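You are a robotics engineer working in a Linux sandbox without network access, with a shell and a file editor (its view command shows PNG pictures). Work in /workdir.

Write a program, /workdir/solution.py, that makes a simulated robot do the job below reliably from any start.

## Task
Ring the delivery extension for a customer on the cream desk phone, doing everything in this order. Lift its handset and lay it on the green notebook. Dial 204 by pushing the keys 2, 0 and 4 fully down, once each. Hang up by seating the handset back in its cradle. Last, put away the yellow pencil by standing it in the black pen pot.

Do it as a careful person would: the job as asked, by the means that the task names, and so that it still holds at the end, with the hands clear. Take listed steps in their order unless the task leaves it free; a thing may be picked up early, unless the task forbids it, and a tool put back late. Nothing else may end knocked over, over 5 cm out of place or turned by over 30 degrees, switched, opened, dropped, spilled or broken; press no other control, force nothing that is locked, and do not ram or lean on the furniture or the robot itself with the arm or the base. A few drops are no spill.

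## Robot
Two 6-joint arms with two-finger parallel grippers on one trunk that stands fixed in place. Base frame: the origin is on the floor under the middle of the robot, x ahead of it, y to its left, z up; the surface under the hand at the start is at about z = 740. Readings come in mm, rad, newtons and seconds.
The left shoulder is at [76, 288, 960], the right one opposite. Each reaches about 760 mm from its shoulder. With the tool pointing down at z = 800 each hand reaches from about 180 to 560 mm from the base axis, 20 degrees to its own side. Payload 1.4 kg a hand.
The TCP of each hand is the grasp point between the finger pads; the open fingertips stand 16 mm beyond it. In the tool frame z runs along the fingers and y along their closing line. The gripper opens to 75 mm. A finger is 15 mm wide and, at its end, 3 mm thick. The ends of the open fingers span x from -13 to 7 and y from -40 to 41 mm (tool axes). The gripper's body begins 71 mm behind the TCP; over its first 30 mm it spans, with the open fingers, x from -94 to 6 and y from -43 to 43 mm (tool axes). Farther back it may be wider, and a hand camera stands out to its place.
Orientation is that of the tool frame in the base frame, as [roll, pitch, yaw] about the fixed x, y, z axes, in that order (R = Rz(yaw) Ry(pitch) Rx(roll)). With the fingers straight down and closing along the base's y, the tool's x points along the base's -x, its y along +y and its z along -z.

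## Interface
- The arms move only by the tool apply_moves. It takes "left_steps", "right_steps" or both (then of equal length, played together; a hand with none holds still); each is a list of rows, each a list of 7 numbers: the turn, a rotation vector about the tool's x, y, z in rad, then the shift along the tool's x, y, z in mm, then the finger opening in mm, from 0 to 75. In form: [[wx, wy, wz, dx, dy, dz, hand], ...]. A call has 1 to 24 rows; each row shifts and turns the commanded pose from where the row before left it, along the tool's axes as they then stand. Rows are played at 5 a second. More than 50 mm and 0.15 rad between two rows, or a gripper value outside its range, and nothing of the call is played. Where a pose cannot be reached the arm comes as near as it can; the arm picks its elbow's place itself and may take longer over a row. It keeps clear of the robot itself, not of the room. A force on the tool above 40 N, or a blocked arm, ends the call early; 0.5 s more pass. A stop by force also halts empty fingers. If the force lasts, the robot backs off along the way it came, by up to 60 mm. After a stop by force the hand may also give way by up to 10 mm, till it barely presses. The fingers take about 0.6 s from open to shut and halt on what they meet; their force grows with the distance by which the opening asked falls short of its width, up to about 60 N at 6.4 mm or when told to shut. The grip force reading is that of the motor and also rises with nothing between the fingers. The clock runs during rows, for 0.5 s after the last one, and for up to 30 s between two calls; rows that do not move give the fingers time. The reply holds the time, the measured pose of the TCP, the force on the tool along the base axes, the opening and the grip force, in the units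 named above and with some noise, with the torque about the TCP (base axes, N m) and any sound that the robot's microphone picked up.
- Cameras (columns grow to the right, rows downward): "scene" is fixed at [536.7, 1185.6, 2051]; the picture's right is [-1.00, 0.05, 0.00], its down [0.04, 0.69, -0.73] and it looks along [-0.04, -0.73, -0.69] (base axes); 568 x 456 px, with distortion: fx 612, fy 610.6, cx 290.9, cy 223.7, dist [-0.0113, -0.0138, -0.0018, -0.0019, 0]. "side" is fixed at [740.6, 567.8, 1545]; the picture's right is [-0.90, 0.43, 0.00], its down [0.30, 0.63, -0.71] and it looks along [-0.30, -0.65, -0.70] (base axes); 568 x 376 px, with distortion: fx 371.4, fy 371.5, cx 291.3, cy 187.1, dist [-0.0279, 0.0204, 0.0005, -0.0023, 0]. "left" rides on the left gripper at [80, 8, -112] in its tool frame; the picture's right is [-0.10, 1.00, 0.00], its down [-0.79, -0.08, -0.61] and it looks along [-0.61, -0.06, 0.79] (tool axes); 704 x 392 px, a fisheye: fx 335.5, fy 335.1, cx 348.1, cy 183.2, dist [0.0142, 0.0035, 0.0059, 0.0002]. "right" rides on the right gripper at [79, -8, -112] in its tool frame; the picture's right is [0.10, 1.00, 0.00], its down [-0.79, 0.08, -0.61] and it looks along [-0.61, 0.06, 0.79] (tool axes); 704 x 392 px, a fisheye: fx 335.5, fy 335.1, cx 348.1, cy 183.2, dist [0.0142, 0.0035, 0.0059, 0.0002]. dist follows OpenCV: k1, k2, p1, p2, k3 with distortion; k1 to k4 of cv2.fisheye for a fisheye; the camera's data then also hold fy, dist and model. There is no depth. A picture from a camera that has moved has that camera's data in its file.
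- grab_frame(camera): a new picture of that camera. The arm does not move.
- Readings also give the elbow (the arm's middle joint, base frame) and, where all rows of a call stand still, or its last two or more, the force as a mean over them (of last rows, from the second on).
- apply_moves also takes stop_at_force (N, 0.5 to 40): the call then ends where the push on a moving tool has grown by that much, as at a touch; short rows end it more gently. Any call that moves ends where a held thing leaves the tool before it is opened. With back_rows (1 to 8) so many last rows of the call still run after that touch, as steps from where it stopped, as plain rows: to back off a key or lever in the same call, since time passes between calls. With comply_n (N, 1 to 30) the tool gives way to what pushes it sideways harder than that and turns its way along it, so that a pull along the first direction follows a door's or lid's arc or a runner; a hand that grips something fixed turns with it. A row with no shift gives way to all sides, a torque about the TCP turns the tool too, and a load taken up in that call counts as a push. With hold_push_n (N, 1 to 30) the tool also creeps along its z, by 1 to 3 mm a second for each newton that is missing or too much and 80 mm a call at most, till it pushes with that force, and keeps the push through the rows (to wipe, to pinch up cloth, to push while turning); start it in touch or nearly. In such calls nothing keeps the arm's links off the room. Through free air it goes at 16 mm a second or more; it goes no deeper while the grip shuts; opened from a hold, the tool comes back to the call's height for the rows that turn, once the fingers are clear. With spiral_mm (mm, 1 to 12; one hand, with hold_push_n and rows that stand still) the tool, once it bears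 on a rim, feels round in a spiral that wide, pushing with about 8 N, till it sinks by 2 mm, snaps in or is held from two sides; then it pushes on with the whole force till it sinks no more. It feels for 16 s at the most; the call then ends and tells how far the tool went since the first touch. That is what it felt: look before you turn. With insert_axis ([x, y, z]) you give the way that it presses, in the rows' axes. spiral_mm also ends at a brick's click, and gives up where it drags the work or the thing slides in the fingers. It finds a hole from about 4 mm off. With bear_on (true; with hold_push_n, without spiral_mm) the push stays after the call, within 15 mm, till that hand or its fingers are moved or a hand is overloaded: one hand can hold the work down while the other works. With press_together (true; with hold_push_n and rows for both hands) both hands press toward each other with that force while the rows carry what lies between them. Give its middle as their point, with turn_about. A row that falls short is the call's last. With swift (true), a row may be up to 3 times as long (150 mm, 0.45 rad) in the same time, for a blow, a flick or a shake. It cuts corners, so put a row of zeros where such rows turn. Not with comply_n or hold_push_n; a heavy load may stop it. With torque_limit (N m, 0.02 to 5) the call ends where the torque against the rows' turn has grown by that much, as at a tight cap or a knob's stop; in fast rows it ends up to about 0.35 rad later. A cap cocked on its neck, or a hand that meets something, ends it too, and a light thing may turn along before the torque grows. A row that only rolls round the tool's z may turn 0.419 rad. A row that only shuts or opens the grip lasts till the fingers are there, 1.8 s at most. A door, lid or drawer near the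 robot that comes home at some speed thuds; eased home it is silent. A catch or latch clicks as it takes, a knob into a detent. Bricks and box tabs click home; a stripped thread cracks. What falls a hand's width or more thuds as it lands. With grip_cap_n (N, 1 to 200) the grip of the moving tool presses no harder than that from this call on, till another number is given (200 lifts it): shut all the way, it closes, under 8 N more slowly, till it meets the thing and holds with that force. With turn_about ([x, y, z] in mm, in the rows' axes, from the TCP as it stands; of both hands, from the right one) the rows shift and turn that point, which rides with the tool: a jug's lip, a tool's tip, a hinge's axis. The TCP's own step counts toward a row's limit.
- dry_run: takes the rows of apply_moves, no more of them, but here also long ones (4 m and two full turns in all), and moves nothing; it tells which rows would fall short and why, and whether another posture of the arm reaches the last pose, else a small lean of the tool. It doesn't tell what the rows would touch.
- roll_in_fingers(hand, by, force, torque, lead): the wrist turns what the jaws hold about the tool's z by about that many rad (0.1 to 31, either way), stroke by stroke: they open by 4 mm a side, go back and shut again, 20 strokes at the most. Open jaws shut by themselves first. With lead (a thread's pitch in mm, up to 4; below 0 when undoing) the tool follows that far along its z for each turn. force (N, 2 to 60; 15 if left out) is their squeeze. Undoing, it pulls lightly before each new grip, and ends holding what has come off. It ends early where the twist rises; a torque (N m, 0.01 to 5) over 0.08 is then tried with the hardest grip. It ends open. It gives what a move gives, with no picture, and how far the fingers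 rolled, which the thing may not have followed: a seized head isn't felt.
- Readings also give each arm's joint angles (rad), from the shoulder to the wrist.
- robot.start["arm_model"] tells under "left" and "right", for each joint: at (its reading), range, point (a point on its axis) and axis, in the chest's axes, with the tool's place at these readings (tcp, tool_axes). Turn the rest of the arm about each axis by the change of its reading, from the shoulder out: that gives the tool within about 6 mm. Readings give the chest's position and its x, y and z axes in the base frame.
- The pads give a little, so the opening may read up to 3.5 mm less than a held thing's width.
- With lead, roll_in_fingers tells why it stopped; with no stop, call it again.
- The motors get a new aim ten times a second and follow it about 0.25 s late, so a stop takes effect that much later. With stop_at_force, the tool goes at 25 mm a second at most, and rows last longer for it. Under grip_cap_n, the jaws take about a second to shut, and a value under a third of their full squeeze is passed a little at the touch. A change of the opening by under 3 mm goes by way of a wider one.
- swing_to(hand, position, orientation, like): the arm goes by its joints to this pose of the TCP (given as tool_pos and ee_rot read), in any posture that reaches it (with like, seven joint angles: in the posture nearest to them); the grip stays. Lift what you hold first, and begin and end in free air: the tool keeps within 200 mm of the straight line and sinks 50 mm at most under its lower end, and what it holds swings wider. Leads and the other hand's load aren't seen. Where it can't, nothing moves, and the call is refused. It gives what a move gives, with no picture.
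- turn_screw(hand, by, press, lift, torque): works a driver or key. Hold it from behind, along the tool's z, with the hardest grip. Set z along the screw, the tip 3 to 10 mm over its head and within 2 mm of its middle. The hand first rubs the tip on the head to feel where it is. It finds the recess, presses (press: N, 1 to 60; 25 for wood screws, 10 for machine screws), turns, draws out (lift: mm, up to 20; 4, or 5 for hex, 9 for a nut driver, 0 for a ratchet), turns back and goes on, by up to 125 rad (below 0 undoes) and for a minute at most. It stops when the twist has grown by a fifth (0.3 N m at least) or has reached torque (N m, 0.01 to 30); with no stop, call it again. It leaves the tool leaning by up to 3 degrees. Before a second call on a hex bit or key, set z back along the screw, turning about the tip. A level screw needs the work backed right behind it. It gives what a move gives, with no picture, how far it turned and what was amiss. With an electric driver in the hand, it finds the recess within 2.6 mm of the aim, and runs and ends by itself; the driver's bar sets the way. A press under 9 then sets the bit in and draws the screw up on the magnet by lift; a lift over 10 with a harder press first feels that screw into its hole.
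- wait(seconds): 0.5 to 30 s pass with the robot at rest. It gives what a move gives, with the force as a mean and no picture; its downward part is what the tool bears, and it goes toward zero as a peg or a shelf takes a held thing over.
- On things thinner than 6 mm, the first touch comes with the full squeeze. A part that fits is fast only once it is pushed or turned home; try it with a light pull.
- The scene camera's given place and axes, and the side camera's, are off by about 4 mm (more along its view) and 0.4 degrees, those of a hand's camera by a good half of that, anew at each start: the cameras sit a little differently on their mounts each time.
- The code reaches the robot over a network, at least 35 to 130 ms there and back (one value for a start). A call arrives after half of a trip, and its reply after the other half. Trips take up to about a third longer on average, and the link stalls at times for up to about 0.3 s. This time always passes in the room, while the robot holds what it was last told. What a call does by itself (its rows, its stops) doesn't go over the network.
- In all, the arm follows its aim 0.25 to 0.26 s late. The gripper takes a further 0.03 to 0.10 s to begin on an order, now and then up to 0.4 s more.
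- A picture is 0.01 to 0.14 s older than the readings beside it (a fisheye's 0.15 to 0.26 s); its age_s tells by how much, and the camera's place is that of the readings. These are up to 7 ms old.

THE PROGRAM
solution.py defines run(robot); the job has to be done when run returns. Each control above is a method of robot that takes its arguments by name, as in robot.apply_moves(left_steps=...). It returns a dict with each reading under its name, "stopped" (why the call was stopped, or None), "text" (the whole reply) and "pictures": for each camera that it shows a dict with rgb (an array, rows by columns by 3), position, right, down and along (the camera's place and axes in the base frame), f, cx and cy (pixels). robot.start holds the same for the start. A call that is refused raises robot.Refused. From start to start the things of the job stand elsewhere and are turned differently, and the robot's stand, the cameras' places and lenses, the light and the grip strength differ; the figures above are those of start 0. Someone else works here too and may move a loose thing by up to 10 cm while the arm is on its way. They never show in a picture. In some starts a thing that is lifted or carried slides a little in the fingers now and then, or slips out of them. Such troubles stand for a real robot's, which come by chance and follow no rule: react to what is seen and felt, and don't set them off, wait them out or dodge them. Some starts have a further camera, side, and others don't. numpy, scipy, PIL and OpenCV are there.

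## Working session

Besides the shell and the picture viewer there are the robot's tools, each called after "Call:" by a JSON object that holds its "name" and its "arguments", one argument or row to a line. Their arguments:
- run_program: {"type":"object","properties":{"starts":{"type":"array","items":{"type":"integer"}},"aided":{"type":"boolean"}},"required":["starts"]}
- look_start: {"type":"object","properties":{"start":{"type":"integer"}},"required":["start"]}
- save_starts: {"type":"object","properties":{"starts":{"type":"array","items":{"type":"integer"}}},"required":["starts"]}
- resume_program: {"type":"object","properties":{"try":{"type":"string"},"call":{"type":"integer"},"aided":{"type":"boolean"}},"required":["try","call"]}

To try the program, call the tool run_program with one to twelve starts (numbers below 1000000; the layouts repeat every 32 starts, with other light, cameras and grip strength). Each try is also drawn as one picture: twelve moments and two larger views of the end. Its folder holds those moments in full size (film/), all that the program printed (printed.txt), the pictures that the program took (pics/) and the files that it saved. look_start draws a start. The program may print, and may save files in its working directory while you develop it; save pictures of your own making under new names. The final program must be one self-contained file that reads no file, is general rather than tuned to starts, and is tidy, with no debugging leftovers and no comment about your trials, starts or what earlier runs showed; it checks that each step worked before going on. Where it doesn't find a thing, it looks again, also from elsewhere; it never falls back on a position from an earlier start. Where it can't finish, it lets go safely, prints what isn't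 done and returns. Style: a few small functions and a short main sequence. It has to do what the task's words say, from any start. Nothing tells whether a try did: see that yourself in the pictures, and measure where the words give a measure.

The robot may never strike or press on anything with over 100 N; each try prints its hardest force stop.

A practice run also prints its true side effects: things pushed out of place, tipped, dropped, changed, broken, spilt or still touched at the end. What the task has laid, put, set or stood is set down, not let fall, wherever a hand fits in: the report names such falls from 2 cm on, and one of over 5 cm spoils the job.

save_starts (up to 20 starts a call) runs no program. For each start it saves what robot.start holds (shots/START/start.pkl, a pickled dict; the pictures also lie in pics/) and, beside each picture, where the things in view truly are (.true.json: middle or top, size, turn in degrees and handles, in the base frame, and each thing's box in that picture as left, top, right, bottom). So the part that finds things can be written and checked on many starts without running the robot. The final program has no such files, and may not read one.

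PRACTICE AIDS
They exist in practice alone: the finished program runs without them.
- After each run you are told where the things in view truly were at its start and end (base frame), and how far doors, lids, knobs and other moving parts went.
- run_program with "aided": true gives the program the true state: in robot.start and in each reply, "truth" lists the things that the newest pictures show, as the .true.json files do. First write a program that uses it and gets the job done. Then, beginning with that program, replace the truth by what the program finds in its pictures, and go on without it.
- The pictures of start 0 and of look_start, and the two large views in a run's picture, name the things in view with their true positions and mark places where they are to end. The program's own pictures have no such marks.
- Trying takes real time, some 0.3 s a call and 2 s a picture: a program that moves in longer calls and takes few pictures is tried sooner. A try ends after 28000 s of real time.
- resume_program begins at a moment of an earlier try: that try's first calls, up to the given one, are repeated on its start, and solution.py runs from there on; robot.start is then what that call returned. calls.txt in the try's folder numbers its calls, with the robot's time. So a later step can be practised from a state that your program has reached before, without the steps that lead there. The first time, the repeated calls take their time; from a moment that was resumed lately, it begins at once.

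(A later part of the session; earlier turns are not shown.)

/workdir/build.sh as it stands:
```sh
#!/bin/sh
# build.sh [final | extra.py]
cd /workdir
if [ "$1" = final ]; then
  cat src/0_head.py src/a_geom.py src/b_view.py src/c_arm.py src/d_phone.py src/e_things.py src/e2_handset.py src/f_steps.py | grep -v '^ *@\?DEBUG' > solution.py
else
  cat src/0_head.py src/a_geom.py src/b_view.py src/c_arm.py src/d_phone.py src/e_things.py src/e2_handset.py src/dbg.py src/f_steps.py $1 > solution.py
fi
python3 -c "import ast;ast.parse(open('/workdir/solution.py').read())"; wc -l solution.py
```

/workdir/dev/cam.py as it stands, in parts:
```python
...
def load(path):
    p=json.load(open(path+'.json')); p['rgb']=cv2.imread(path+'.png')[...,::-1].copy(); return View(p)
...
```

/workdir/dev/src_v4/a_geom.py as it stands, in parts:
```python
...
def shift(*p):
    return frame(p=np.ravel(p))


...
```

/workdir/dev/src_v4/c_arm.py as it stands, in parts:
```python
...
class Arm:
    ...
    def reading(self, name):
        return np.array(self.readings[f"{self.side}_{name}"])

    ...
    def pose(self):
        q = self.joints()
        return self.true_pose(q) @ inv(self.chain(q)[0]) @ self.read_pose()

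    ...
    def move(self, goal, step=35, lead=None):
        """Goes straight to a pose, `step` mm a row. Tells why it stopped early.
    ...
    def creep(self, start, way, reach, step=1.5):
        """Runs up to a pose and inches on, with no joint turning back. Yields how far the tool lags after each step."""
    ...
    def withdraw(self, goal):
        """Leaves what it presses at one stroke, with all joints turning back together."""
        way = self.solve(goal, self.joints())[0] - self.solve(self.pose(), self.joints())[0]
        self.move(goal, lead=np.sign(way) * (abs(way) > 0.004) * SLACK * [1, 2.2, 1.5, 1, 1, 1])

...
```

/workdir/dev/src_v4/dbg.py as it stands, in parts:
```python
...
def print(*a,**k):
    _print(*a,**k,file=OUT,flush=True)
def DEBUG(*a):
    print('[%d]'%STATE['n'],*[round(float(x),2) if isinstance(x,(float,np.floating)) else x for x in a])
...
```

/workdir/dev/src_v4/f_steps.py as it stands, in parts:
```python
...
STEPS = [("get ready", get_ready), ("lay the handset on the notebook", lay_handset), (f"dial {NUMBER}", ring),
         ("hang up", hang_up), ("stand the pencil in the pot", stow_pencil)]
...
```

Call:
{"name": "run_program", "arguments": {
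  "starts": [224,225,226,227,228,229,230,231,232,233,234,235]
}}

```text
start 224: the program ran to its end; ended at 341 s after 303 calls; force stops 0; side effects: none; picture: runs/022_start224/film.png
truly, at the start (base frame, mm): coaching phone handset middle [681.0, 89.0, 856.0], turned -90.0 degrees; notebook middle [371.0, 176.0, 746.0], turned 111.0 degrees; coaching phone two key middle [676.0, -14.0, 823.0], slid to 0.0 (shut 0.0, open 2.0); coaching phone zero key middle [641.0, -14.0, 780.0], slid to 0.0 (shut 0.0, open 2.0); coaching phone four key middle [665.0, 7.0, 809.0], slid to 0.0 (shut 0.0, open 2.0); coaching phone cradle top [696.0, 89.0, 844.0], turned -90.0 degrees; pencil middle [350.0, -91.0, 743.0], turned -180.0 degrees; pen pot middle [400.0, -248.0, 787.0], turned 180.0 degrees; ballpoint middle [412.0, -226.0, 805.0], turned -90.0 degrees; ballpoint middle [412.0, -270.0, 805.0], turned -90.0 degrees; mug middle [590.0, -170.0, 787.0], turned 20.0 degrees; sponge middle [560.0, -310.0, 756.0]
truly, at the end (base frame, mm): coaching phone handset middle [681.0, 92.0, 856.0], turned -90.0 degrees; notebook middle [371.0, 176.0, 746.0], turned 111.0 degrees; coaching phone two key middle [676.0, -14.0, 823.0], slid to 0.0 (shut 0.0, open 2.0); coaching phone zero key middle [641.0, -14.0, 780.0], slid to 0.0 (shut 0.0, open 2.0); coaching phone four key middle [665.0, 7.0, 809.0], slid to 0.0 (shut 0.0, open 2.0); coaching phone cradle top [696.0, 89.0, 844.0], turned -90.0 degrees; pencil middle [420.0, -251.0, 818.0], turned 93.0 degrees; pen pot middle [401.0, -248.0, 787.0], turned 180.0 degrees; ballpoint middle [413.0, -270.0, 805.0], turned -90.0 degrees; ballpoint middle [413.0, -226.0, 805.0], turned -90.0 degrees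; sponge middle [560.0, -310.0, 756.0]; mug middle [590.0, -170.0, 787.0], turned 20.0 degrees
truly, parts that move: coaching phone two key slides from 0 (shut) to 2 (open) mm: 0 at the start, 0 to 1.5 on the way, 0 at the end; coaching phone zero key slides from 0 (shut) to 2 (open) mm: 0 at the start, 0 to 1.5 on the way, 0 at the end; coaching phone four key slides from 0 (shut) to 2 (open) mm: 0 at the start, 0 to 1.5 on the way, 0 at the end; coaching phone redial key slides from 0 (shut) to 2 (open) mm: 0 at the start, 0 to 0 on the way, 0 at the end; coaching phone star key slides from 0 (shut) to 2 (open) mm: 0 at the start, 0 to 0 on the way, 0 at the end; coaching phone seven key slides from 0 (shut) to 2 (open) mm: 0 at the start, 0 to 0 on the way, 0 at the end; coaching phone mail key slides from 0 (shut) to 2 (open) mm: 0 at the start, 0 to 0 on the way, 0 at the end; coaching phone eight key slides from 0 (shut) to 2 (open) mm: 0 at the start, 0 to 0 on the way, 0 at the end

start 225: the program ran to its end; ended at 337 s after 305 calls; force stops 0; side effects: none; picture: runs/022_start225/film.png
truly, at the start (base frame, mm): coaching phone handset middle [681.0, 39.0, 856.0], turned -90.0 degrees; notebook middle [388.0, 127.0, 746.0], turned -70.0 degrees; coaching phone two key middle [676.0, -64.0, 823.0], slid to 0.0 (shut 0.0, open 2.0); coaching phone zero key middle [641.0, -64.0, 780.0], slid to 0.0 (shut 0.0, open 2.0); coaching phone four key middle [665.0, -43.0, 809.0], slid to 0.0 (shut 0.0, open 2.0); coaching phone cradle top [696.0, 39.0, 844.0], turned -90.0 degrees; pencil middle [350.0, -141.0, 743.0], turned -180.0 degrees; pen pot middle [423.0, -236.0, 787.0], turned -25.0 degrees; ballpoint middle [421.0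, -211.0, 805.0], turned 65.0 degrees; ballpoint middle [403.0, -251.0, 805.0], turned 65.0 degrees; return form middle [745.0, 300.0, 744.0], its own corners [[606.0, 408.0, 744.0], [606.0, 192.0, 745.0], [884.0, 192.0, 744.0], [884.0, 408.0, 744.0]], 100% lying open; letter tray middle [745.0, 300.0, 772.0], turned -90.0 degrees; coaching phone redial key middle [658.0, -12.0, 801.0], slid to 0.0 (shut 0.0, open 2.0); coaching phone mail key middle [676.0, -12.0, 823.0], slid to 0.0 (shut 0.0, open 2.0); mug middle [590.0, -220.0, 787.0], turned 20.0 degrees; coaching phone star key middle [641.0, -43.0, 780.0], slid to 0.0 (shut 0.0, open 2.0)
truly, at the end (base frame, mm): coaching phone handset middle [681.0, 42.0, 856.0], turned -90.0 degrees; notebook middle [388.0, 127.0, 746.0], turned -70.0 degrees; coaching phone two key middle [676.0, -64.0, 823.0], slid to 0.0 (shut 0.0, open 2.0); coaching phone zero key middle [641.0, -64.0, 780.0], slid to 0.0 (shut 0.0, open 2.0); coaching phone four key middle [665.0, -43.0, 809.0], slid to 0.0 (shut 0.0, open 2.0); coaching phone cradle top [696.0, 39.0, 844.0], turned -90.0 degrees; pencil middle [443.0, -249.0, 818.0], turned 121.0 degrees; pen pot middle [427.0, -238.0, 787.0], turned -24.0 degrees; ballpoint middle [407.0, -253.0, 805.0], turned 66.0 degrees; ballpoint middle [425.0, -213.0, 805.0], turned 66.0 degrees; sponge middle [560.0, -360.0, 756.0]; mug middle [590.0, -220.0, 787.0], turned 20.0 degrees
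truly, parts that move: coaching phone two key slides from 0 (shut) to 2 (open) mm: 0 at the start, 0 to 1.5 on the way, 0 at the end; coaching phone zero key slides from 0 (shut) to 2 (open) mm: 0 at the start, 0 to 1.5 on the way, 0 at the end; coaching phone four key slides from 0 (shut) to 2 (open) mm: 0 at the start, 0 to 1.5 on the way, 0 at the end; coaching phone redial key slides from 0 (shut) to 2 (open) mm: 0 at the start, 0 to 0 on the way, 0 at the end; coaching phone mail key slides from 0 (shut) to 2 (open) mm: 0 at the start, 0 to 0 on the way, 0 at the end; coaching phone star key slides from 0 (shut) to 2 (open) mm: 0 at the start, 0 to 0 on the way, 0 at the end; coaching phone seven key slides from 0 (shut) to 2 (open) mm: 0 at the start, 0 to 0 on the way, 0 at the end; coaching phone one key slides from 0 (shut) to 2 (open) mm: 0 at the start, 0 to 0 on the way, 0 at the end

start 226: the program ran to its end; ended at 336 s after 313 calls; force stops 0; side effects: none; picture: runs/022_start226/film.png
truly, at the start (base frame, mm): coaching phone handset middle [731.0, 39.0, 856.0], turned -90.0 degrees; notebook middle [435.0, 184.0, 746.0], turned 103.0 degrees; coaching phone two key middle [726.0, -64.0, 823.0], slid to 0.0 (shut 0.0, open 2.0); coaching phone zero key middle [691.0, -64.0, 780.0], slid to 0.0 (shut 0.0, open 2.0); coaching phone four key middle [715.0, -43.0, 809.0], slid to 0.0 (shut 0.0, open 2.0); coaching phone cradle top [746.0, 39.0, 844.0], turned -90.0 degrees; pencil middle [400.0, -141.0, 743.0], turned 180.0 degrees; pen pot middle [488.0, -244.0, 787.0], turned -82.0 degrees; ballpoint middle [464.0, -235.0, 805.0], turned 8.0 degrees; ballpoint middle [508.0, -229.0, 805.0], turned 8.0 degrees
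truly, at the end (base frame, mm): coaching phone handset middle [731.0, 39.0, 856.0], turned -90.0 degrees; notebook middle [435.0, 184.0, 746.0], turned 103.0 degrees; coaching phone two key middle [727.0, -64.0, 823.0], slid to 0.0 (shut 0.0, open 2.0); coaching phone zero key middle [691.0, -64.0, 780.0], slid to 0.0 (shut 0.0, open 2.0); coaching phone four key middle [715.0, -43.0, 809.0], slid to 0.0 (shut 0.0, open 2.0); coaching phone cradle top [746.0, 39.0, 844.0], turned -90.0 degrees; pencil middle [511.0, -245.0, 818.0], turned 98.0 degrees; pen pot middle [491.0, -244.0, 787.0], turned -81.0 degrees; ballpoint middle [467.0, -236.0, 804.0], turned 9.0 degrees; ballpoint middle [519.0, -232.0, 803.0], turned 14.0 degrees
truly, parts that move: coaching phone two key slides from 0 (shut) to 2 (open) mm: 0 at the start, 0 to 1.5 on the way, 0 at the end; coaching phone zero key slides from 0 (shut) to 2 (open) mm: 0 at the start, 0 to 1.4 on the way, 0 at the end; coaching phone four key slides from 0 (shut) to 2 (open) mm: 0 at the start, 0 to 1.5 on the way, 0 at the end; coaching phone redial key slides from 0 (shut) to 2 (open) mm: 0 at the start, 0 to 0 on the way, 0 at the end; coaching phone star key slides from 0 (shut) to 2 (open) mm: 0 at the start, 0 to 0 on the way, 0 at the end; coaching phone mail key slides from 0 (shut) to 2 (open) mm: 0 at the start, 0 to 0 on the way, 0 at the end; coaching phone seven key slides from 0 (shut) to 2 (open) mm: 0 at the start, 0 to 0 on the way, 0 at the end; coaching phone eight key slides from 0 (shut) to 2 (open) mm: 0 at the start, 0 to 0 on the way, 0 at the end

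start 227: the program ran to its end; ended at 320 s after 298 calls; force stops 0; side effects: none; picture: runs/022_start227/film.png
truly, at the start (base frame, mm): coaching phone handset middle [681.0, 139.0, 856.0], turned -90.0 degrees; notebook middle [349.0, 250.0, 746.0], turned -88.0 degrees; coaching phone two key middle [676.0, 36.0, 823.0], slid to 0.0 (shut 0.0, open 2.0); coaching phone zero key middle [641.0, 36.0, 780.0], slid to 0.0 (shut 0.0, open 2.0); coaching phone four key middle [665.0, 57.0, 809.0], slid to 0.0 (shut 0.0, open 2.0); coaching phone cradle top [696.0, 139.0, 844.0], turned -90.0 degrees; pencil middle [350.0, -41.0, 743.0], turned -180.0 degrees; pen pot middle [368.0, -202.0, 787.0], turned -8.0 degrees; ballpoint middle [353.0, -222.0, 805.0], turned 82.0 degrees; ballpoint middle [359.0, -179.0, 805.0], turned 82.0 degrees; sponge middle [560.0, -260.0, 756.0]; ticket card middle [570.0, -430.0, 740.0], turned -87.0 degrees; mug middle [590.0, -120.0, 787.0], turned 20.0 degrees; ink pad middle [714.0, -270.0, 748.0], turned -90.0 degrees; extension card middle [560.0, -590.0, 740.0], turned -94.0 degrees; pencil middle [715.0, -445.0, 743.0], turned 178.0 degrees
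truly, at the end (base frame, mm): coaching phone handset middle [681.0, 142.0, 856.0], turned -90.0 degrees; notebook middle [349.0, 250.0, 746.0], turned -88.0 degrees; coaching phone two key middle [676.0, 36.0, 823.0], slid to 0.0 (shut 0.0, open 2.0); coaching phone zero key middle [641.0, 36.0, 780.0], slid to 0.0 (shut 0.0, open 2.0); coaching phone four key middle [665.0, 57.0, 809.0], slid to 0.0 (shut 0.0, open 2.0); coaching phone cradle top [696.0, 139.0, 844.0], turned -90.0 degrees; pencil middle [369.0, -182.0, 817.0], turned 119.0 degrees; pen pot middle [369.0, -201.0, 787.0], turned -8.0 degrees; ballpoint middle [358.0, -225.0, 803.0], turned 81.0 degrees; ballpoint middle [360.0, -178.0, 805.0], turned 82.0 degrees; sponge middle [560.0, -260.0, 756.0]
truly, parts that move: coaching phone two key slides from 0 (shut) to 2 (open) mm: 0 at the start, 0 to 1.5 on the way, 0 at the end; coaching phone zero key slides from 0 (shut) to 2 (open) mm: 0 at the start, 0 to 1.4 on the way, 0 at the end; coaching phone four key slides from 0 (shut) to 2 (open) mm: 0 at the start, 0 to 1.5 on the way, 0 at the end; coaching phone star key slides from 0 (shut) to 2 (open) mm: 0 at the start, 0 to 0 on the way, 0 at the end; coaching phone redial key slides from 0 (shut) to 2 (open) mm: 0 at the start, 0 to 0 on the way, 0 at the end; coaching phone seven key slides from 0 (shut) to 2 (open) mm: 0 at the start, 0 to 0 on the way, 0 at the end; coaching phone mail key slides from 0 (shut) to 2 (open) mm: 0 at the start, 0 to 0 on the way, 0 at the end; coaching phone eight key slides from 0 (shut) to 2 (open) mm: 0 at the start, 0 to 0 on the way, 0 at the end

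start 228: the program ran to its end; ended at 352 s after 313 calls; force stops 0; side effects: none; picture: runs/022_start228/film.png
truly, at the start (base frame, mm): coaching phone handset middle [731.0, -11.0, 856.0], turned -90.0 degrees; notebook middle [376.0, 58.0, 746.0], turned -108.0 degrees; coaching phone two key middle [726.0, -114.0, 823.0], slid to 0.0 (shut 0.0, open 2.0); coaching phone zero key middle [691.0, -114.0, 780.0], slid to 0.0 (shut 0.0, open 2.0); coaching phone four key middle [715.0, -93.0, 809.0], slid to 0.0 (shut 0.0, open 2.0); coaching phone cradle top [746.0, -11.0, 844.0], turned -90.0 degrees; pencil middle [400.0, -191.0, 743.0], turned -180.0 degrees; pen pot middle [480.0, -290.0, 787.0], turned -154.0 degrees; ballpoint middle [482.0, -265.0, 805.0], turned -64.0 degrees; ballpoint middle [501.0, -305.0, 805.0], turned -64.0 degrees
truly, at the end (base frame, mm): coaching phone handset middle [731.0, -7.0, 856.0], turned -90.0 degrees; notebook middle [376.0, 58.0, 746.0], turned -108.0 degrees; coaching phone two key middle [726.0, -114.0, 823.0], slid to 0.0 (shut 0.0, open 2.0); coaching phone zero key middle [691.0, -114.0, 780.0], slid to 0.0 (shut 0.0, open 2.0); coaching phone four key middle [715.0, -93.0, 809.0], slid to 0.0 (shut 0.0, open 2.0); coaching phone cradle top [746.0, -11.0, 844.0], turned -90.0 degrees; pencil middle [501.0, -288.0, 818.0], turned 115.0 degrees; pen pot middle [481.0, -290.0, 787.0], turned -154.0 degrees; ballpoint middle [483.0, -265.0, 805.0], turned -64.0 degrees; ballpoint middle [502.0, -304.0, 805.0], turned -64.0 degrees
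truly, parts that move: coaching phone two key slides from 0 (shut) to 2 (open) mm: 0 at the start, 0 to 1.5 on the way, 0 at the end; coaching phone zero key slides from 0 (shut) to 2 (open) mm: 0 at the start, 0 to 1.5 on the way, 0 at the end; coaching phone four key slides from 0 (shut) to 2 (open) mm: 0 at the start, 0 to 1.5 on the way, 0 at the end; coaching phone speaker key slides from 0 (shut) to 2 (open) mm: 0 at the start, 0 to 0 on the way, 0 at the end; coaching phone hash key slides from 0 (shut) to 2 (open) mm: 0 at the start, 0 to 0 on the way, 0 at the end; coaching phone star key slides from 0 (shut) to 2 (open) mm: 0 at the start, 0 to 0 on the way, 0 at the end; coaching phone nine key slides from 0 (shut) to 2 (open) mm: 0 at the start, 0 to 0 on the way, 0 at the end; coaching phone eight key slides from 0 (shut) to 2 (open) mm: 0 at the start, 0 to 0 on the way, 0 at the end

start 229: the program ran to its end; ended at 355 s after 302 calls; force stops 0; side effects: none; picture: runs/022_start229/film.png
truly, at the start (base frame, mm): coaching phone handset middle [681.0, 89.0, 856.0], turned -90.0 degrees; notebook middle [390.0, 212.0, 746.0], turned 179.0 degrees; coaching phone two key middle [676.0, -14.0, 823.0], slid to 0.0 (shut 0.0, open 2.0); coaching phone zero key middle [641.0, -14.0, 780.0], slid to 0.0 (shut 0.0, open 2.0); coaching phone four key middle [665.0, 7.0, 809.0], slid to 0.0 (shut 0.0, open 2.0); coaching phone cradle top [696.0, 89.0, 844.0], turned -90.0 degrees; pencil middle [350.0, -91.0, 743.0], turned -180.0 degrees; pen pot middle [421.0, -159.0, 787.0], turned 21.0 degrees; ballpoint middle [418.0, -184.0, 805.0], turned 112.0 degrees; ballpoint middle [402.0, -143.0, 805.0], turned 112.0 degrees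; sponge middle [560.0, -310.0, 756.0]; mug middle [590.0, -170.0, 787.0], turned 20.0 degrees; ticket card middle [570.0, -480.0, 740.0], turned -87.0 degrees; ink pad middle [714.0, -320.0, 748.0], turned -90.0 degrees; coaching phone speaker key middle [641.0, -69.0, 780.0], slid to 0.0 (shut 0.0, open 2.0); coaching phone mute key middle [658.0, -69.0, 801.0], slid to 0.0 (shut 0.0, open 2.0)
truly, at the end (base frame, mm): coaching phone handset middle [681.0, 89.0, 856.0], turned -90.0 degrees; notebook middle [390.0, 212.0, 746.0], turned 179.0 degrees; coaching phone two key middle [676.0, -14.0, 823.0], slid to 0.0 (shut 0.0, open 2.0); coaching phone zero key middle [641.0, -14.0, 780.0], slid to 0.0 (shut 0.0, open 2.0); coaching phone four key middle [665.0, 7.0, 809.0], slid to 0.0 (shut 0.0, open 2.0); coaching phone cradle top [696.0, 89.0, 844.0], turned -90.0 degrees; pencil middle [441.0, -150.0, 818.0], turned 114.0 degrees; pen pot middle [423.0, -158.0, 787.0], turned 22.0 degrees; ballpoint middle [420.0, -183.0, 805.0], turned 112.0 degrees; ballpoint middle [404.0, -142.0, 805.0], turned 112.0 degrees; sponge middle [560.0, -310.0, 756.0]; mug middle [590.0, -170.0, 787.0], turned 20.0 degrees
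truly, parts that move: coaching phone two key slides from 0 (shut) to 2 (open) mm: 0 at the start, 0 to 1.5 on the way, 0 at the end; coaching phone zero key slides from 0 (shut) to 2 (open) mm: 0 at the start, 0 to 1.5 on the way, 0 at the end; coaching phone four key slides from 0 (shut) to 2 (open) mm: 0 at the start, 0 to 1.5 on the way, 0 at the end; coaching phone speaker key slides from 0 (shut) to 2 (open) mm: 0 at the start, 0 to 0 on the way, 0 at the end; coaching phone mute key slides from 0 (shut) to 2 (open) mm: 0 at the start, 0 to 0 on the way, 0 at the end; coaching phone redial key slides from 0 (shut) to 2 (open) mm: 0 at the start, 0 to 0 on the way, 0 at the end; coaching phone star key slides from 0 (shut) to 2 (open) mm: 0 at the start, 0 to 0 on the way, 0 at the end; coaching phone seven key slides from 0 (shut) to 2 (open) mm: 0 at the start, 0 to 0 on the way, 0 at the end

start 230: the program ran to its end; ended at 350 s after 318 calls; force stops 0; side effects: none; picture: runs/022_start230/film.png
truly, at the start (base frame, mm): coaching phone handset middle [681.0, 39.0, 856.0], turned -90.0 degrees; notebook middle [417.0, 135.0, 746.0], turned -152.0 degrees; coaching phone two key middle [676.0, -64.0, 823.0], slid to 0.0 (shut 0.0, open 2.0); coaching phone zero key middle [641.0, -64.0, 780.0], slid to 0.0 (shut 0.0, open 2.0); coaching phone four key middle [665.0, -43.0, 809.0], slid to 0.0 (shut 0.0, open 2.0); coaching phone cradle top [696.0, 39.0, 844.0], turned -90.0 degrees; pencil middle [350.0, -141.0, 743.0], turned 180.0 degrees; pen pot middle [461.0, -262.0, 787.0], turned 2.0 degrees; ballpoint middle [448.0, -241.0, 805.0], turned 92.0 degrees; ballpoint middle [450.0, -285.0, 805.0], turned 92.0 degrees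; mug middle [590.0, -220.0, 787.0], turned 20.0 degrees
truly, at the end (base frame, mm): coaching phone handset middle [681.0, 41.0, 856.0], turned -90.0 degrees; notebook middle [417.0, 135.0, 746.0], turned -152.0 degrees; coaching phone two key middle [677.0, -64.0, 823.0], slid to 0.0 (shut 0.0, open 2.0); coaching phone zero key middle [641.0, -64.0, 780.0], slid to 0.0 (shut 0.0, open 2.0); coaching phone four key middle [665.0, -43.0, 809.0], slid to 0.0 (shut 0.0, open 2.0); coaching phone cradle top [696.0, 39.0, 844.0], turned -90.0 degrees; pencil middle [483.0, -264.0, 818.0], turned 93.0 degrees; pen pot middle [464.0, -262.0, 787.0], turned 3.0 degrees; ballpoint middle [453.0, -285.0, 805.0], turned 93.0 degrees; ballpoint middle [450.0, -241.0, 805.0], turned 93.0 degrees; sponge middle [560.0, -360.0, 756.0]; mug middle [590.0, -220.0, 787.0], turned 20.0 degrees
truly, parts that move: coaching phone two key slides from 0 (shut) to 2 (open) mm: 0 at the start, 0 to 1.5 on the way, 0 at the end; coaching phone zero key slides from 0 (shut) to 2 (open) mm: 0 at the start, 0 to 1.5 on the way, 0 at the end; coaching phone four key slides from 0 (shut) to 2 (open) mm: 0 at the start, 0 to 1.5 on the way, 0 at the end; coaching phone redial key slides from 0 (shut) to 2 (open) mm: 0 at the start, 0 to 0 on the way, 0 at the end; coaching phone star key slides from 0 (shut) to 2 (open) mm: 0 at the start, 0 to 0 on the way, 0 at the end; coaching phone mail key slides from 0 (shut) to 2 (open) mm: 0 at the start, 0 to 0 on the way, 0 at the end; coaching phone seven key slides from 0 (shut) to 2 (open) mm: 0 at the start, 0 to 0 on the way, 0 at the end; coaching phone one key slides from 0 (shut) to 2 (open) mm: 0 at the start, 0 to 0 on the way, 0 at the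 end

start 231: the program ran to its end; ended at 346 s after 315 calls; force stops 0; side effects: none; picture: runs/022_start231/film.png
truly, at the start (base frame, mm): coaching phone handset middle [681.0, 89.0, 856.0], turned -90.0 degrees; notebook middle [401.0, 265.0, 746.0], turned -159.0 degrees; coaching phone two key middle [676.0, -14.0, 823.0], slid to 0.0 (shut 0.0, open 2.0); coaching phone zero key middle [641.0, -14.0, 780.0], slid to 0.0 (shut 0.0, open 2.0); coaching phone four key middle [665.0, 7.0, 809.0], slid to 0.0 (shut 0.0, open 2.0); coaching phone cradle top [696.0, 89.0, 844.0], turned -90.0 degrees; pencil middle [350.0, -91.0, 743.0], turned 180.0 degrees; pen pot middle [440.0, -220.0, 787.0], turned -136.0 degrees; ballpoint middle [433.0, -196.0, 805.0], turned -46.0 degrees; ballpoint middle [464.0, -227.0, 805.0], turned -46.0 degrees; mug middle [590.0, -170.0, 787.0], turned 20.0 degrees
truly, at the end (base frame, mm): coaching phone handset middle [681.0, 93.0, 856.0], turned -90.0 degrees; notebook middle [401.0, 265.0, 746.0], turned -159.0 degrees; coaching phone two key middle [677.0, -14.0, 823.0], slid to 0.0 (shut 0.0, open 2.0); coaching phone zero key middle [641.0, -14.0, 780.0], slid to 0.0 (shut 0.0, open 2.0); coaching phone four key middle [665.0, 7.0, 809.0], slid to 0.0 (shut 0.0, open 2.0); coaching phone cradle top [696.0, 89.0, 844.0], turned -90.0 degrees; pencil middle [456.0, -209.0, 818.0], turned 80.0 degrees; pen pot middle [440.0, -220.0, 787.0], turned -136.0 degrees; ballpoint middle [434.0, -196.0, 805.0], turned -46.0 degrees; ballpoint middle [464.0, -227.0, 805.0], turned -46.0 degrees; sponge middle [560.0, -310.0, 756.0]; mug middle [590.0, -170.0, 787.0], turned 20.0 degrees
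truly, parts that move: coaching phone two key slides from 0 (shut) to 2 (open) mm: 0 at the start, 0 to 1.5 on the way, 0 at the end; coaching phone zero key slides from 0 (shut) to 2 (open) mm: 0 at the start, 0 to 1.5 on the way, 0 at the end; coaching phone four key slides from 0 (shut) to 2 (open) mm: 0 at the start, 0 to 1.5 on the way, 0 at the end; coaching phone redial key slides from 0 (shut) to 2 (open) mm: 0 at the start, 0 to 0 on the way, 0 at the end; coaching phone star key slides from 0 (shut) to 2 (open) mm: 0 at the start, 0 to 0 on the way, 0 at the end; coaching phone seven key slides from 0 (shut) to 2 (open) mm: 0 at the start, 0 to 0 on the way, 0 at the end; coaching phone mail key slides from 0 (shut) to 2 (open) mm: 0 at the start, 0 to 0 on the way, 0 at the end; coaching phone eight key slides from 0 (shut) to 2 (open) mm: 0 at the start, 0 to 0 on the way, 0 at the end

start 232: the program ran to its end; ended at 339 s after 305 calls; force stops 0; side effects: none; picture: runs/022_start232/film.png
truly, at the start (base frame, mm): coaching phone handset middle [489.0, 474.0, 856.0], turned -45.0 degrees; notebook middle [388.0, 293.0, 746.0], turned -44.0 degrees; coaching phone two key middle [559.0, 398.0, 823.0], slid to 0.0 (shut 0.0, open 2.0); coaching phone zero key middle [534.0, 372.0, 780.0], slid to 0.0 (shut 0.0, open 2.0); coaching phone four key middle [536.0, 404.0, 809.0], slid to 0.0 (shut 0.0, open 2.0); coaching phone cradle top [500.0, 484.0, 844.0], turned -45.0 degrees; pencil middle [383.0, 112.0, 743.0], turned -135.0 degrees; pen pot middle [511.0, 81.0, 787.0], turned 105.0 degrees; return form middle [350.0, 704.0, 744.0], its own corners [[175.0, 681.0, 744.0], [328.0, 529.0, 745.0], [525.0, 726.0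, 744.0], [372.0, 879.0, 744.0]], 100% lying open; letter tray middle [350.0, 704.0, 772.0], turned -45.0 degrees; ballpoint middle [493.0, 64.0, 805.0], turned -165.0 degrees; ballpoint middle [536.0, 75.0, 805.0], turned -165.0 degrees; coaching phone mail key middle [522.0, 434.0, 823.0], slid to 0.0 (shut 0.0, open 2.0); coaching phone redial key middle [509.0, 422.0, 801.0], slid to 0.0 (shut 0.0, open 2.0)
truly, at the end (base frame, mm): coaching phone handset middle [487.0, 475.0, 856.0], turned -45.0 degrees; notebook middle [388.0, 293.0, 746.0], turned -44.0 degrees; coaching phone two key middle [559.0, 398.0, 823.0], slid to 0.0 (shut 0.0, open 2.0); coaching phone zero key middle [534.0, 373.0, 780.0], slid to 0.0 (shut 0.0, open 2.0); coaching phone four key middle [536.0, 404.0, 809.0], slid to 0.0 (shut 0.0, open 2.0); coaching phone cradle top [500.0, 484.0, 844.0], turned -45.0 degrees; pencil middle [533.0, 76.0, 818.0], turned 102.0 degrees; pen pot middle [512.0, 81.0, 787.0], turned 105.0 degrees; coaching phone mail key middle [522.0, 434.0, 823.0], slid to 0.0 (shut 0.0, open 2.0); coaching phone redial key middle [509.0, 422.0, 801.0], slid to 0.0 (shut 0.0, open 2.0); coaching phone one key middle [544.0, 413.0, 823.0], slid to 0.0 (shut 0.0, open 2.0); coaching phone seven key middle [527.0, 396.0, 795.0], slid to 0.0 (shut 0.0, open 2.0); coaching phone five key middle [551.0, 389.0, 809.0], slid to 0.0 (shut 0.0, open 2.0); coaching phone star key middle [519.0, 387.0, 780.0], slid to 0.0 (shut 0.0, open 2.0); coaching phone eight key middle [542.0, 381.0, 795.0], slid to 0.0 (shut 0.0, open 2.0); coaching phone three key middle [574.0, 383.0, 823.0], slid to 0.0 (shut 0.0, open 2.0)
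truly, parts that move: coaching phone two key slides from 0 (shut) to 2 (open) mm: 0 at the start, 0 to 1.5 on the way, 0 at the end; coaching phone zero key slides from 0 (shut) to 2 (open) mm: 0 at the start, 0 to 1.5 on the way, 0 at the end; coaching phone four key slides from 0 (shut) to 2 (open) mm: 0 at the start, 0 to 1.5 on the way, 0 at the end; coaching phone mail key slides from 0 (shut) to 2 (open) mm: 0 at the start, 0 to 0 on the way, 0 at the end; coaching phone redial key slides from 0 (shut) to 2 (open) mm: 0 at the start, 0 to 0 on the way, 0 at the end; coaching phone one key slides from 0 (shut) to 2 (open) mm: 0 at the start, 0 to 0 on the way, 0 at the end; coaching phone seven key slides from 0 (shut) to 2 (open) mm: 0 at the start, 0 to 0 on the way, 0 at the end; coaching phone five key slides from 0 (shut) to 2 (open) mm: 0 at the start, 0 to 0 on the way, 0 at the end

start 233: the program ran to its end; ended at 360 s after 320 calls; force stops 0; side effects: none; picture: runs/022_start233/film.png
truly, at the start (base frame, mm): coaching phone handset middle [681.0, 139.0, 856.0], turned -90.0 degrees; notebook middle [402.0, 263.0, 746.0], turned -145.0 degrees; coaching phone two key middle [676.0, 36.0, 823.0], slid to 0.0 (shut 0.0, open 2.0); coaching phone zero key middle [641.0, 36.0, 780.0], slid to 0.0 (shut 0.0, open 2.0); coaching phone four key middle [665.0, 57.0, 809.0], slid to 0.0 (shut 0.0, open 2.0); coaching phone cradle top [696.0, 139.0, 844.0], turned -90.0 degrees; pencil middle [350.0, -41.0, 743.0], turned -180.0 degrees; pen pot middle [370.0, -199.0, 787.0], turned 19.0 degrees; ballpoint middle [365.0, -224.0, 805.0], turned 109.0 degrees; ballpoint middle [351.0, -182.0, 805.0], turned 109.0 degrees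; sponge middle [560.0, -260.0, 756.0]; ticket card middle [570.0, -430.0, 740.0], turned -87.0 degrees; mug middle [590.0, -120.0, 787.0], turned 20.0 degrees; ink pad middle [714.0, -270.0, 748.0], turned -90.0 degrees; extension card middle [560.0, -590.0, 740.0], turned -94.0 degrees; pencil middle [715.0, -445.0, 743.0], turned 178.0 degrees
truly, at the end (base frame, mm): coaching phone handset middle [682.0, 141.0, 856.0], turned -90.0 degrees; notebook middle [402.0, 263.0, 746.0], turned -145.0 degrees; coaching phone two key middle [677.0, 37.0, 823.0], slid to 0.0 (shut 0.0, open 2.0); coaching phone zero key middle [641.0, 37.0, 780.0], slid to 0.0 (shut 0.0, open 2.0); coaching phone four key middle [665.0, 58.0, 809.0], slid to 0.0 (shut 0.0, open 2.0); coaching phone cradle top [697.0, 140.0, 844.0], turned -90.0 degrees; pencil middle [391.0, -198.0, 818.0], turned 124.0 degrees; pen pot middle [372.0, -199.0, 787.0], turned 19.0 degrees; ballpoint middle [367.0, -224.0, 805.0], turned 109.0 degrees; ballpoint middle [353.0, -182.0, 805.0], turned 109.0 degrees; sponge middle [560.0, -260.0, 756.0]
truly, parts that move: coaching phone two key slides from 0 (shut) to 2 (open) mm: 0 at the start, 0 to 1.5 on the way, 0 at the end; coaching phone zero key slides from 0 (shut) to 2 (open) mm: 0 at the start, 0 to 1.5 on the way, 0 at the end; coaching phone four key slides from 0 (shut) to 2 (open) mm: 0 at the start, 0 to 1.5 on the way, 0 at the end; coaching phone redial key slides from 0 (shut) to 2 (open) mm: 0 at the start, 0 to 0 on the way, 0 at the end; coaching phone star key slides from 0 (shut) to 2 (open) mm: 0 at the start, 0 to 0 on the way, 0 at the end; coaching phone seven key slides from 0 (shut) to 2 (open) mm: 0 at the start, 0 to 0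 on the way, 0 at the end; coaching phone mail key slides from 0 (shut) to 2 (open) mm: 0 at the start, 0 to 0 on the way, 0 at the end; coaching phone eight key slides from 0 (shut) to 2 (open) mm: 0 at the start, 0 to 0 on the way, 0 at the end

start 234: the program ran to its end; ended at 323 s after 305 calls; force stops 0; side effects: none; picture: runs/022_start234/film.png
truly, at the start (base frame, mm): coaching phone handset middle [681.0, 89.0, 856.0], turned -90.0 degrees; notebook middle [340.0, 216.0, 746.0], turned 77.0 degrees; coaching phone two key middle [676.0, -14.0, 823.0], slid to 0.0 (shut 0.0, open 2.0); coaching phone zero key middle [641.0, -14.0, 780.0], slid to 0.0 (shut 0.0, open 2.0); coaching phone four key middle [665.0, 7.0, 809.0], slid to 0.0 (shut 0.0, open 2.0); coaching phone cradle top [696.0, 89.0, 844.0], turned -90.0 degrees; pencil middle [350.0, -91.0, 743.0], turned -180.0 degrees; pen pot middle [440.0, -108.0, 787.0], turned 18.0 degrees; ballpoint middle [435.0, -133.0, 805.0], turned 108.0 degrees; sponge middle [560.0, -310.0, 756.0]; ballpoint middle [422.0, -91.0, 805.0], turned 108.0 degrees; mug middle [590.0, -170.0, 787.0], turned 20.0 degrees; ticket card middle [570.0, -480.0, 740.0], turned -87.0 degrees; ink pad middle [714.0, -320.0, 748.0], turned -90.0 degrees; coaching phone speaker key middle [641.0, -69.0, 780.0], slid to 0.0 (shut 0.0, open 2.0); coaching phone mute key middle [658.0, -69.0, 801.0], slid to 0.0 (shut 0.0, open 2.0)
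truly, at the end (base frame, mm): coaching phone handset middle [681.0, 93.0, 856.0], turned -90.0 degrees; notebook middle [340.0, 216.0, 746.0], turned 77.0 degrees; coaching phone two key middle [677.0, -14.0, 823.0], slid to 0.0 (shut 0.0, open 2.0); coaching phone zero key middle [641.0, -14.0, 780.0], slid to 0.0 (shut 0.0, open 2.0); coaching phone four key middle [665.0, 7.0, 809.0], slid to 0.0 (shut 0.0, open 2.0); coaching phone cradle top [696.0, 89.0, 844.0], turned -90.0 degrees; pencil middle [448.0, -93.0, 808.0], turned 127.0 degrees; pen pot middle [440.0, -108.0, 787.0], turned 18.0 degrees; ballpoint middle [435.0, -133.0, 805.0], turned 108.0 degrees; ballpoint middle [422.0, -91.0, 805.0], turned 108.0 degrees; sponge middle [560.0, -310.0, 756.0]; mug middle [590.0, -170.0, 787.0], turned 20.0 degrees
truly, parts that move: coaching phone two key slides from 0 (shut) to 2 (open) mm: 0 at the start, 0 to 1.5 on the way, 0 at the end; coaching phone zero key slides from 0 (shut) to 2 (open) mm: 0 at the start, 0 to 1.5 on the way, 0 at the end; coaching phone four key slides from 0 (shut) to 2 (open) mm: 0 at the start, 0 to 1.5 on the way, 0 at the end; coaching phone speaker key slides from 0 (shut) to 2 (open) mm: 0 at the start, 0 to 0 on the way, 0 at the end; coaching phone mute key slides from 0 (shut) to 2 (open) mm: 0 at the start, 0 to 0 on the way, 0 at the end; coaching phone redial key slides from 0 (shut) to 2 (open) mm: 0 at the start, 0 to 0 on the way, 0 at the end; coaching phone star key slides from 0 (shut) to 2 (open) mm: 0 at the start, 0 to 0 on the way, 0 at the end; coaching phone seven key slides from 0 (shut) to 2 (open) mm: 0 at the start, 0 to 0 on the way, 0 at the end

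start 235: the program ran to its end; ended at 346 s after 305 calls; force stops 0; side effects: none; picture: runs/022_start235/film.png
truly, at the start (base frame, mm): coaching phone handset middle [681.0, 139.0, 856.0], turned -90.0 degrees; notebook middle [301.0, 202.0, 746.0], turned 179.0 degrees; coaching phone two key middle [676.0, 36.0, 823.0], slid to 0.0 (shut 0.0, open 2.0); coaching phone zero key middle [641.0, 36.0, 780.0], slid to 0.0 (shut 0.0, open 2.0); coaching phone four key middle [665.0, 57.0, 809.0], slid to 0.0 (shut 0.0, open 2.0); coaching phone cradle top [696.0, 139.0, 844.0], turned -90.0 degrees; pencil middle [350.0, -41.0, 743.0], turned -180.0 degrees; pen pot middle [398.0, -202.0, 787.0], turned -146.0 degrees; ballpoint middle [421.0, -213.0, 805.0], turned -56.0 degrees; ballpoint middle [396.0, -177.0, 805.0], turned -56.0 degrees; sponge middle [560.0, -260.0, 756.0]; ticket card middle [570.0, -430.0, 740.0], turned -87.0 degrees; mug middle [590.0, -120.0, 787.0], turned 20.0 degrees; ink pad middle [714.0, -270.0, 748.0], turned -90.0 degrees; extension card middle [560.0, -590.0, 740.0], turned -94.0 degrees; pencil middle [715.0, -445.0, 743.0], turned 178.0 degrees
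truly, at the end (base frame, mm): coaching phone handset middle [681.0, 140.0, 856.0], turned -90.0 degrees; notebook middle [301.0, 202.0, 746.0], turned 179.0 degrees; coaching phone two key middle [677.0, 36.0, 823.0], slid to 0.0 (shut 0.0, open 2.0); coaching phone zero key middle [641.0, 36.0, 780.0], slid to 0.0 (shut 0.0, open 2.0); coaching phone four key middle [665.0, 57.0, 809.0], slid to 0.0 (shut 0.0, open 2.0); coaching phone cradle top [696.0, 139.0, 844.0], turned -90.0 degrees; pencil middle [419.0, -194.0, 818.0], turned 126.0 degrees; pen pot middle [400.0, -201.0, 787.0], turned -146.0 degrees; ballpoint middle [422.0, -212.0, 805.0], turned -56.0 degrees; ballpoint middle [398.0, -176.0, 805.0], turned -56.0 degrees; sponge middle [560.0, -260.0, 756.0]
truly, parts that move: coaching phone two key slides from 0 (shut) to 2 (open) mm: 0 at the start, 0 to 1.5 on the way, 0 at the end; coaching phone zero key slides from 0 (shut) to 2 (open) mm: 0 at the start, 0 to 1.5 on the way, 0 at the end; coaching phone four key slides from 0 (shut) to 2 (open) mm: 0 at the start, 0 to 1.5 on the way, 0 at the end; coaching phone redial key slides from 0 (shut) to 2 (open) mm: 0 at the start, 0 to 0 on the way, 0 at the end; coaching phone star key slides from 0 (shut) to 2 (open) mm: 0 at the start, 0 to 0 on the way, 0 at the end; coaching phone seven key slides from 0 (shut) to 2 (open) mm: 0 at the start, 0 to 0 on the way, 0 at the end; coaching phone mail key slides from 0 (shut) to 2 (open) mm: 0 at the start, 0 to 0 on the way, 0 at the end; coaching phone eight key slides from 0 (shut) to 2 (open) mm: 0 at the start, 0 to 0 on the way, 0 at the end
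```

```bash
cd /workdir; cat > dev/an.sh <<'E'
#!/bin/sh
# an.sh NNN -> one line a start
for r in /workdir/runs/$1_*; do
 sed -E 's/^(-?[0-9]+\.[0-9] )+//' $r/debug.txt | awk -v r=${r##*start} '
 /  ! / && !/heard: click/ {e=e" !"$5$6$7$8}
 /Not done|Traceback/ {e=e" NOTDONE"}
 /search handset/ {e=e" search"}
 /\] take / {t=t" "$3}
 / push / {p=p" "$3"/"$4}
 /\] hold / {h=h" "$3"/"$5"/"$7}
 /seated\?/ {s=s" "$3"/"$4"/"$5}
 /\] display/ {d=d" "$3}
 /in pot\?/ {y=y" "$4"/"$5}
 /near handset/ {n=n" "$4}
 /over pen/ {o=o" "$5}
 END {print r": take"t" |push"p" |near"n" |hold"h" |seat"s" |disp"d" |over"o" |pot"y e}'
done
E
chmod +x dev/an.sh; dev/an.sh 022; head -3 dev/ex[1-6].py | cut -c1-160
```

```text
224: take 41.5 41.5 6.2 |push 4/4.74 4/4.44 4/3.63 |near 0.78 0.77 |hold 0.8/1.0/8.0 |seat True/0.77/0.86 |disp 0.26 |over 0.69 |pot 0.87/0.16 !["lefthandoutof
225: take 41.4 41.4 5.9 |push 4/4.06 4/4.2 4/5.05 |near 0.78 0.75 |hold 0.78/-0.0/3.0 |seat True/0.75/0.49 |disp -0.01 |over 0.67 |pot 0.86/0.15
226: take 41.5 41.5 6.0 |push 4/3.97 4/3.69 5/4.42 |near 0.79 0.71 |hold 0.79/0.0/1.0 |seat True/0.86/1.15 |disp -0.1 |over 0.59 |pot 0.85/0.17
227: take 41.6 41.6 6.2 |push 5/4.14 4/5.01 5/4.32 |near 0.78 0.76 |hold 0.78/2.0/3.0 |seat True/0.81/0.51 |disp 0.04 |over 0.72 |pot 0.9/0.14 !["lefthandoutof
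228: take 41.5 41.5 6.1 |push 4/4.76 5/4.63 4/3.86 |near 0.69 0.55 |hold 0.78/-1.0/-2.0 |seat True/0.85/1.91 |disp 0.2 |over 0.73 |pot 0.86/0.18
229: take 41.7 41.7 6.0 |push 4/4.14 5/4.18 4/4.61 |near 0.8 0.8 |hold 0.76/-2.0/2.0 |seat True/0.64/0.77 |disp 0.05 |over 0.56 |pot 0.88/0.18
230: take 41.6 41.6 6.2 |push 4/4.74 4/5.14 4/4.15 |near 0.8 0.81 |hold 0.79/-0.0/3.0 |seat True/0.67/0.46 |disp 0.22 |over 0.66 |pot 0.84/0.16
231: take 41.6 41.6 6.1 |push 4/4.88 5/4.06 4/3.78 |near 0.8 0.89 |hold 0.79/-0.0/1.0 |seat True/0.65/0.39 |disp 0.19 |over 0.58 |pot 0.8/0.17
232: take 41.6 41.6 6.0 |push 4/3.94 5/4.24 4/3.95 |near 0.91 0.79 |hold 0.81/-0.0/8.0 |seat True/0.77/0.8 |disp 0.25 |over 0.75 |pot 0.86/0.2
233: take 41.6 41.6 6.1 |push 7/4.32 4/3.86 5/4.32 |near 0.8 0.76 |hold 0.78/-1.0/0.0 |seat True/0.72/0.5 |disp 0.2 |over 0.69 |pot 0.92/0.17
234: take 41.6 41.6 6.3 |push 4/4.54 6/4.75 4/5.36 |near 0.78 0.78 |hold 0.79/-0.0/-1.0 |seat True/0.77/0.9 |disp 0.08 |over 0.6 |pot 0.9/0.18
235: take 41.6 41.6 6.1 |push 4/4.3 5/4.53 4/4.74 |near 0.76 0.86 |hold 0.78/-1.0/0.0 |seat True/0.72/0.33 |disp 0.07 |over 0.61 |pot 0.87/0.16
==> dev/ex1.py <==
def run(robot):
  try:
    print(os.getcwd(), os.listdir('.'), os.path.exists('/workdir/dev'), [a for a in dir(robot) if a[0]!='_'])

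==> dev/ex2.py <==
def cam_in_tool(robot,h):
    p=robot.start['pictures'][h]
    return np.linalg.inv(pose_of(robot.start,h))@frame(np.c_[p['right'],p['down'],p['along']],p['position'])

==> dev/ex3.py <==
def run(robot):
  robot=Spy(robot)
  try:

==> dev/ex4.py <==
def run(robot):
  robot=Spy(robot)
  try:

==> dev/ex5.py <==

def dial(job):
    for arm in job.arms[::-1]:

==> dev/ex6.py <==

def lay_handset(job):
    job.arm, job.grasp = choose(job.arms, lambda arm: [(g, [arm.phone @ CRADLE @ shift(0, 0, -4) @ g]) for g in GRASPS])
```

View /workdir/runs/022_start234/film.png

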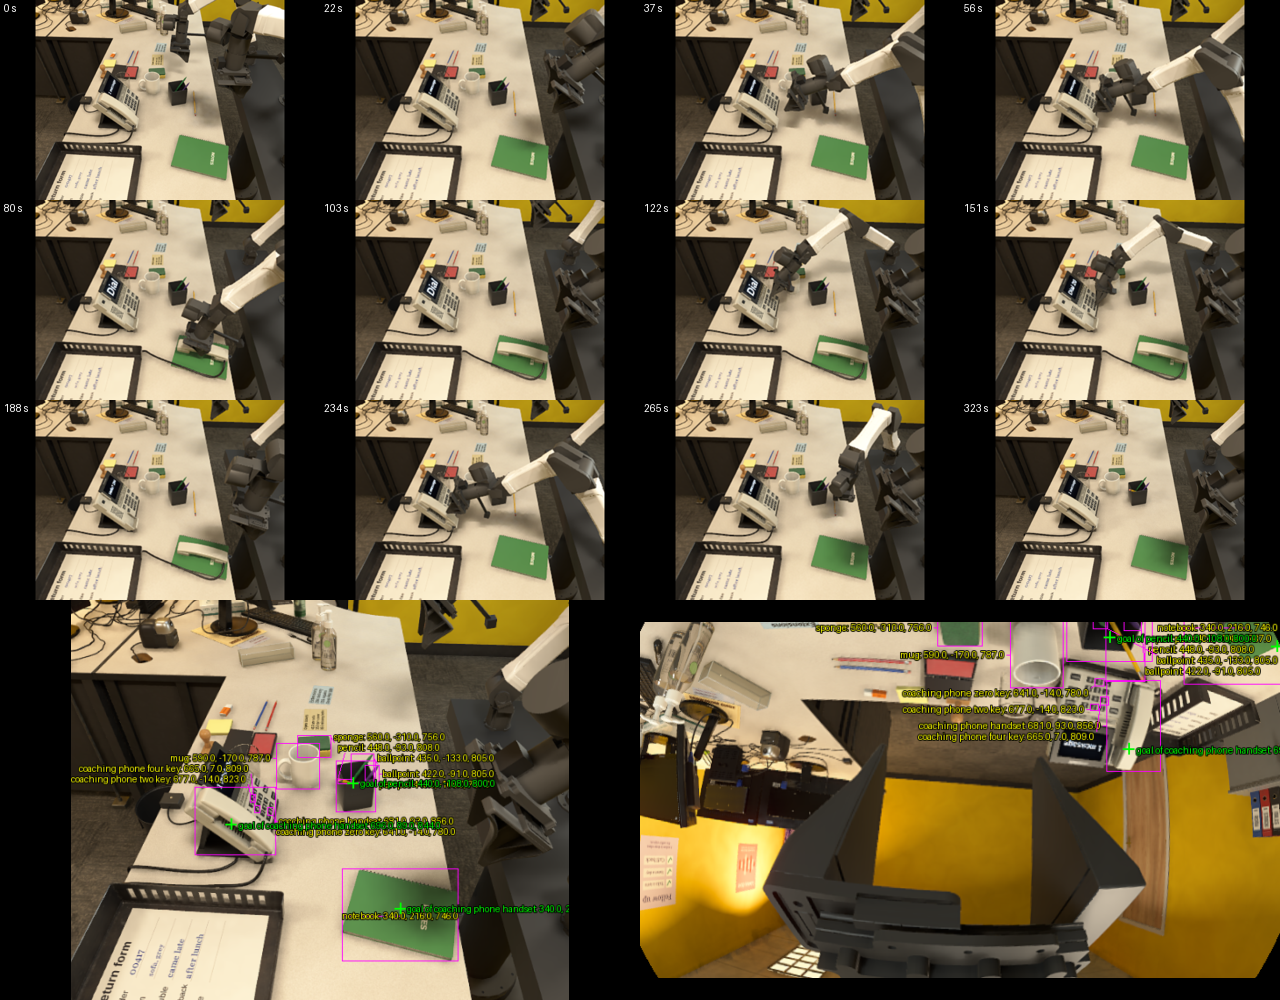

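```bash
cd /workdir; python3 - <<'E'
import pickle
L=pickle.load(open('runs/021_start129/log.pkl','rb'))['log']
seen=set()
for n,k,o in L:
    for t in o.get('truth') or []:
        if 'two key' in t['name']:
            s=str({a:b for a,b in t.items() if a not in('box','centre')})
            if s not in seen: seen.add(s); print(s[:400])
E
grep -h "out of reach" runs/022_start22[47]/debug.txt | cut -c1-220; grep -B3 -A3 "out of reach" runs/022_start224/debug.txt | cut -c1-140
cat > dev/ex10.py <<'E'

# experiment: push the keys much harder, to see how far they go
def press_key(arm, pointer):
    arm.move(arm.phone @ shift(0, 0, 13) @ pointer)
    for lag in arm.creep(arm.phone @ shift(0, 0, 7) @ pointer, -arm.phone[:3, 2], 40, 1.3):
        DEBUG('lag',lag,arm.reading('wrist_force'))
        if lag > 14: break
    arm.withdraw(shift(arm.phone[:3, :3] @ [0, 12, 25]) @ arm.pose())
    arm.move(arm.phone @ shift(0, 15, 35) @ pointer)
STEPS[2:]=[('dial',dial)]
E
./build.sh dev/ex10.py
```

```text
{'name': 'coaching phone two key', 'handles': [[675.0, -64.0, 824.0]], 'moves': 'slides', 'axis': [0.77, 0.0, -0.64], 'now': 0.0, 'shut_open': [0.0, 2.0]}
{'name': 'coaching phone two key', 'handles': [[676.0, -64.0, 824.0]], 'moves': 'slides', 'axis': [0.77, 0.0, -0.64], 'now': 0.4, 'shut_open': [0.0, 2.0]}
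{'name': 'coaching phone two key', 'handles': [[676.0, -64.0, 823.0]], 'moves': 'slides', 'axis': [0.77, 0.0, -0.64], 'now': 0.7, 'shut_open': [0.0, 2.0]}
{'name': 'coaching phone two key', 'handles': [[676.0, -64.0, 823.0]], 'moves': 'slides', 'axis': [0.77, 0.0, -0.64], 'now': 1.2, 'shut_open': [0.0, 2.0]}
{'name': 'coaching phone two key', 'handles': [[676.0, -64.0, 823.0]], 'moves': 'slides', 'axis': [0.77, 0.0, -0.64], 'now': 1.4, 'shut_open': [0.0, 2.0]}
{'name': 'coaching phone two key', 'handles': [[676.0, -64.0, 823.0]], 'moves': 'slides', 'axis': [0.77, 0.0, -0.64], 'now': 1.3, 'shut_open': [0.0, 2.0]}
[221]   ! 240.2 None ["left hand out of reach, approached as far as the arm can: row 1 (row 1: the arm can't take that pose from this posture; short by 0.0 mm and 0.07 rad)"]
[218]   ! 226.8 None ["left hand out of reach, approached as far as the arm can: row 1 (row 1: the arm can't take that pose from this posture; short by 0.0 mm and 0.052 rad)"]
[209] left offs [ 0.   0.1 -0.1 -3.4  0.9 -1.3] [-14.2  -3.2   3.9] phone [670.1 -10.6 810.5] -0.2
[209] touch [17.4  1.6  0.5] yaw 3
1.6 1.8 0.7 1.7 2.7 3.1 3.7 5.2 [219] slide [3.  0.6 3.4]
[221]   ! 240.2 None ["left hand out of reach, approached as far as the arm can: row 1 (row 1: the arm can't take that pose from this postur
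[221] let go at [702.8  94.5 847.7]
[229] track False 229 231
[229] left offs [ 0.   0.2 -0.1 -3.4  0.9 -1.3] [-14.3  -3.2   4. ] phone [668.1 -13.8 809.5] -0.3
1264 solution.py
```

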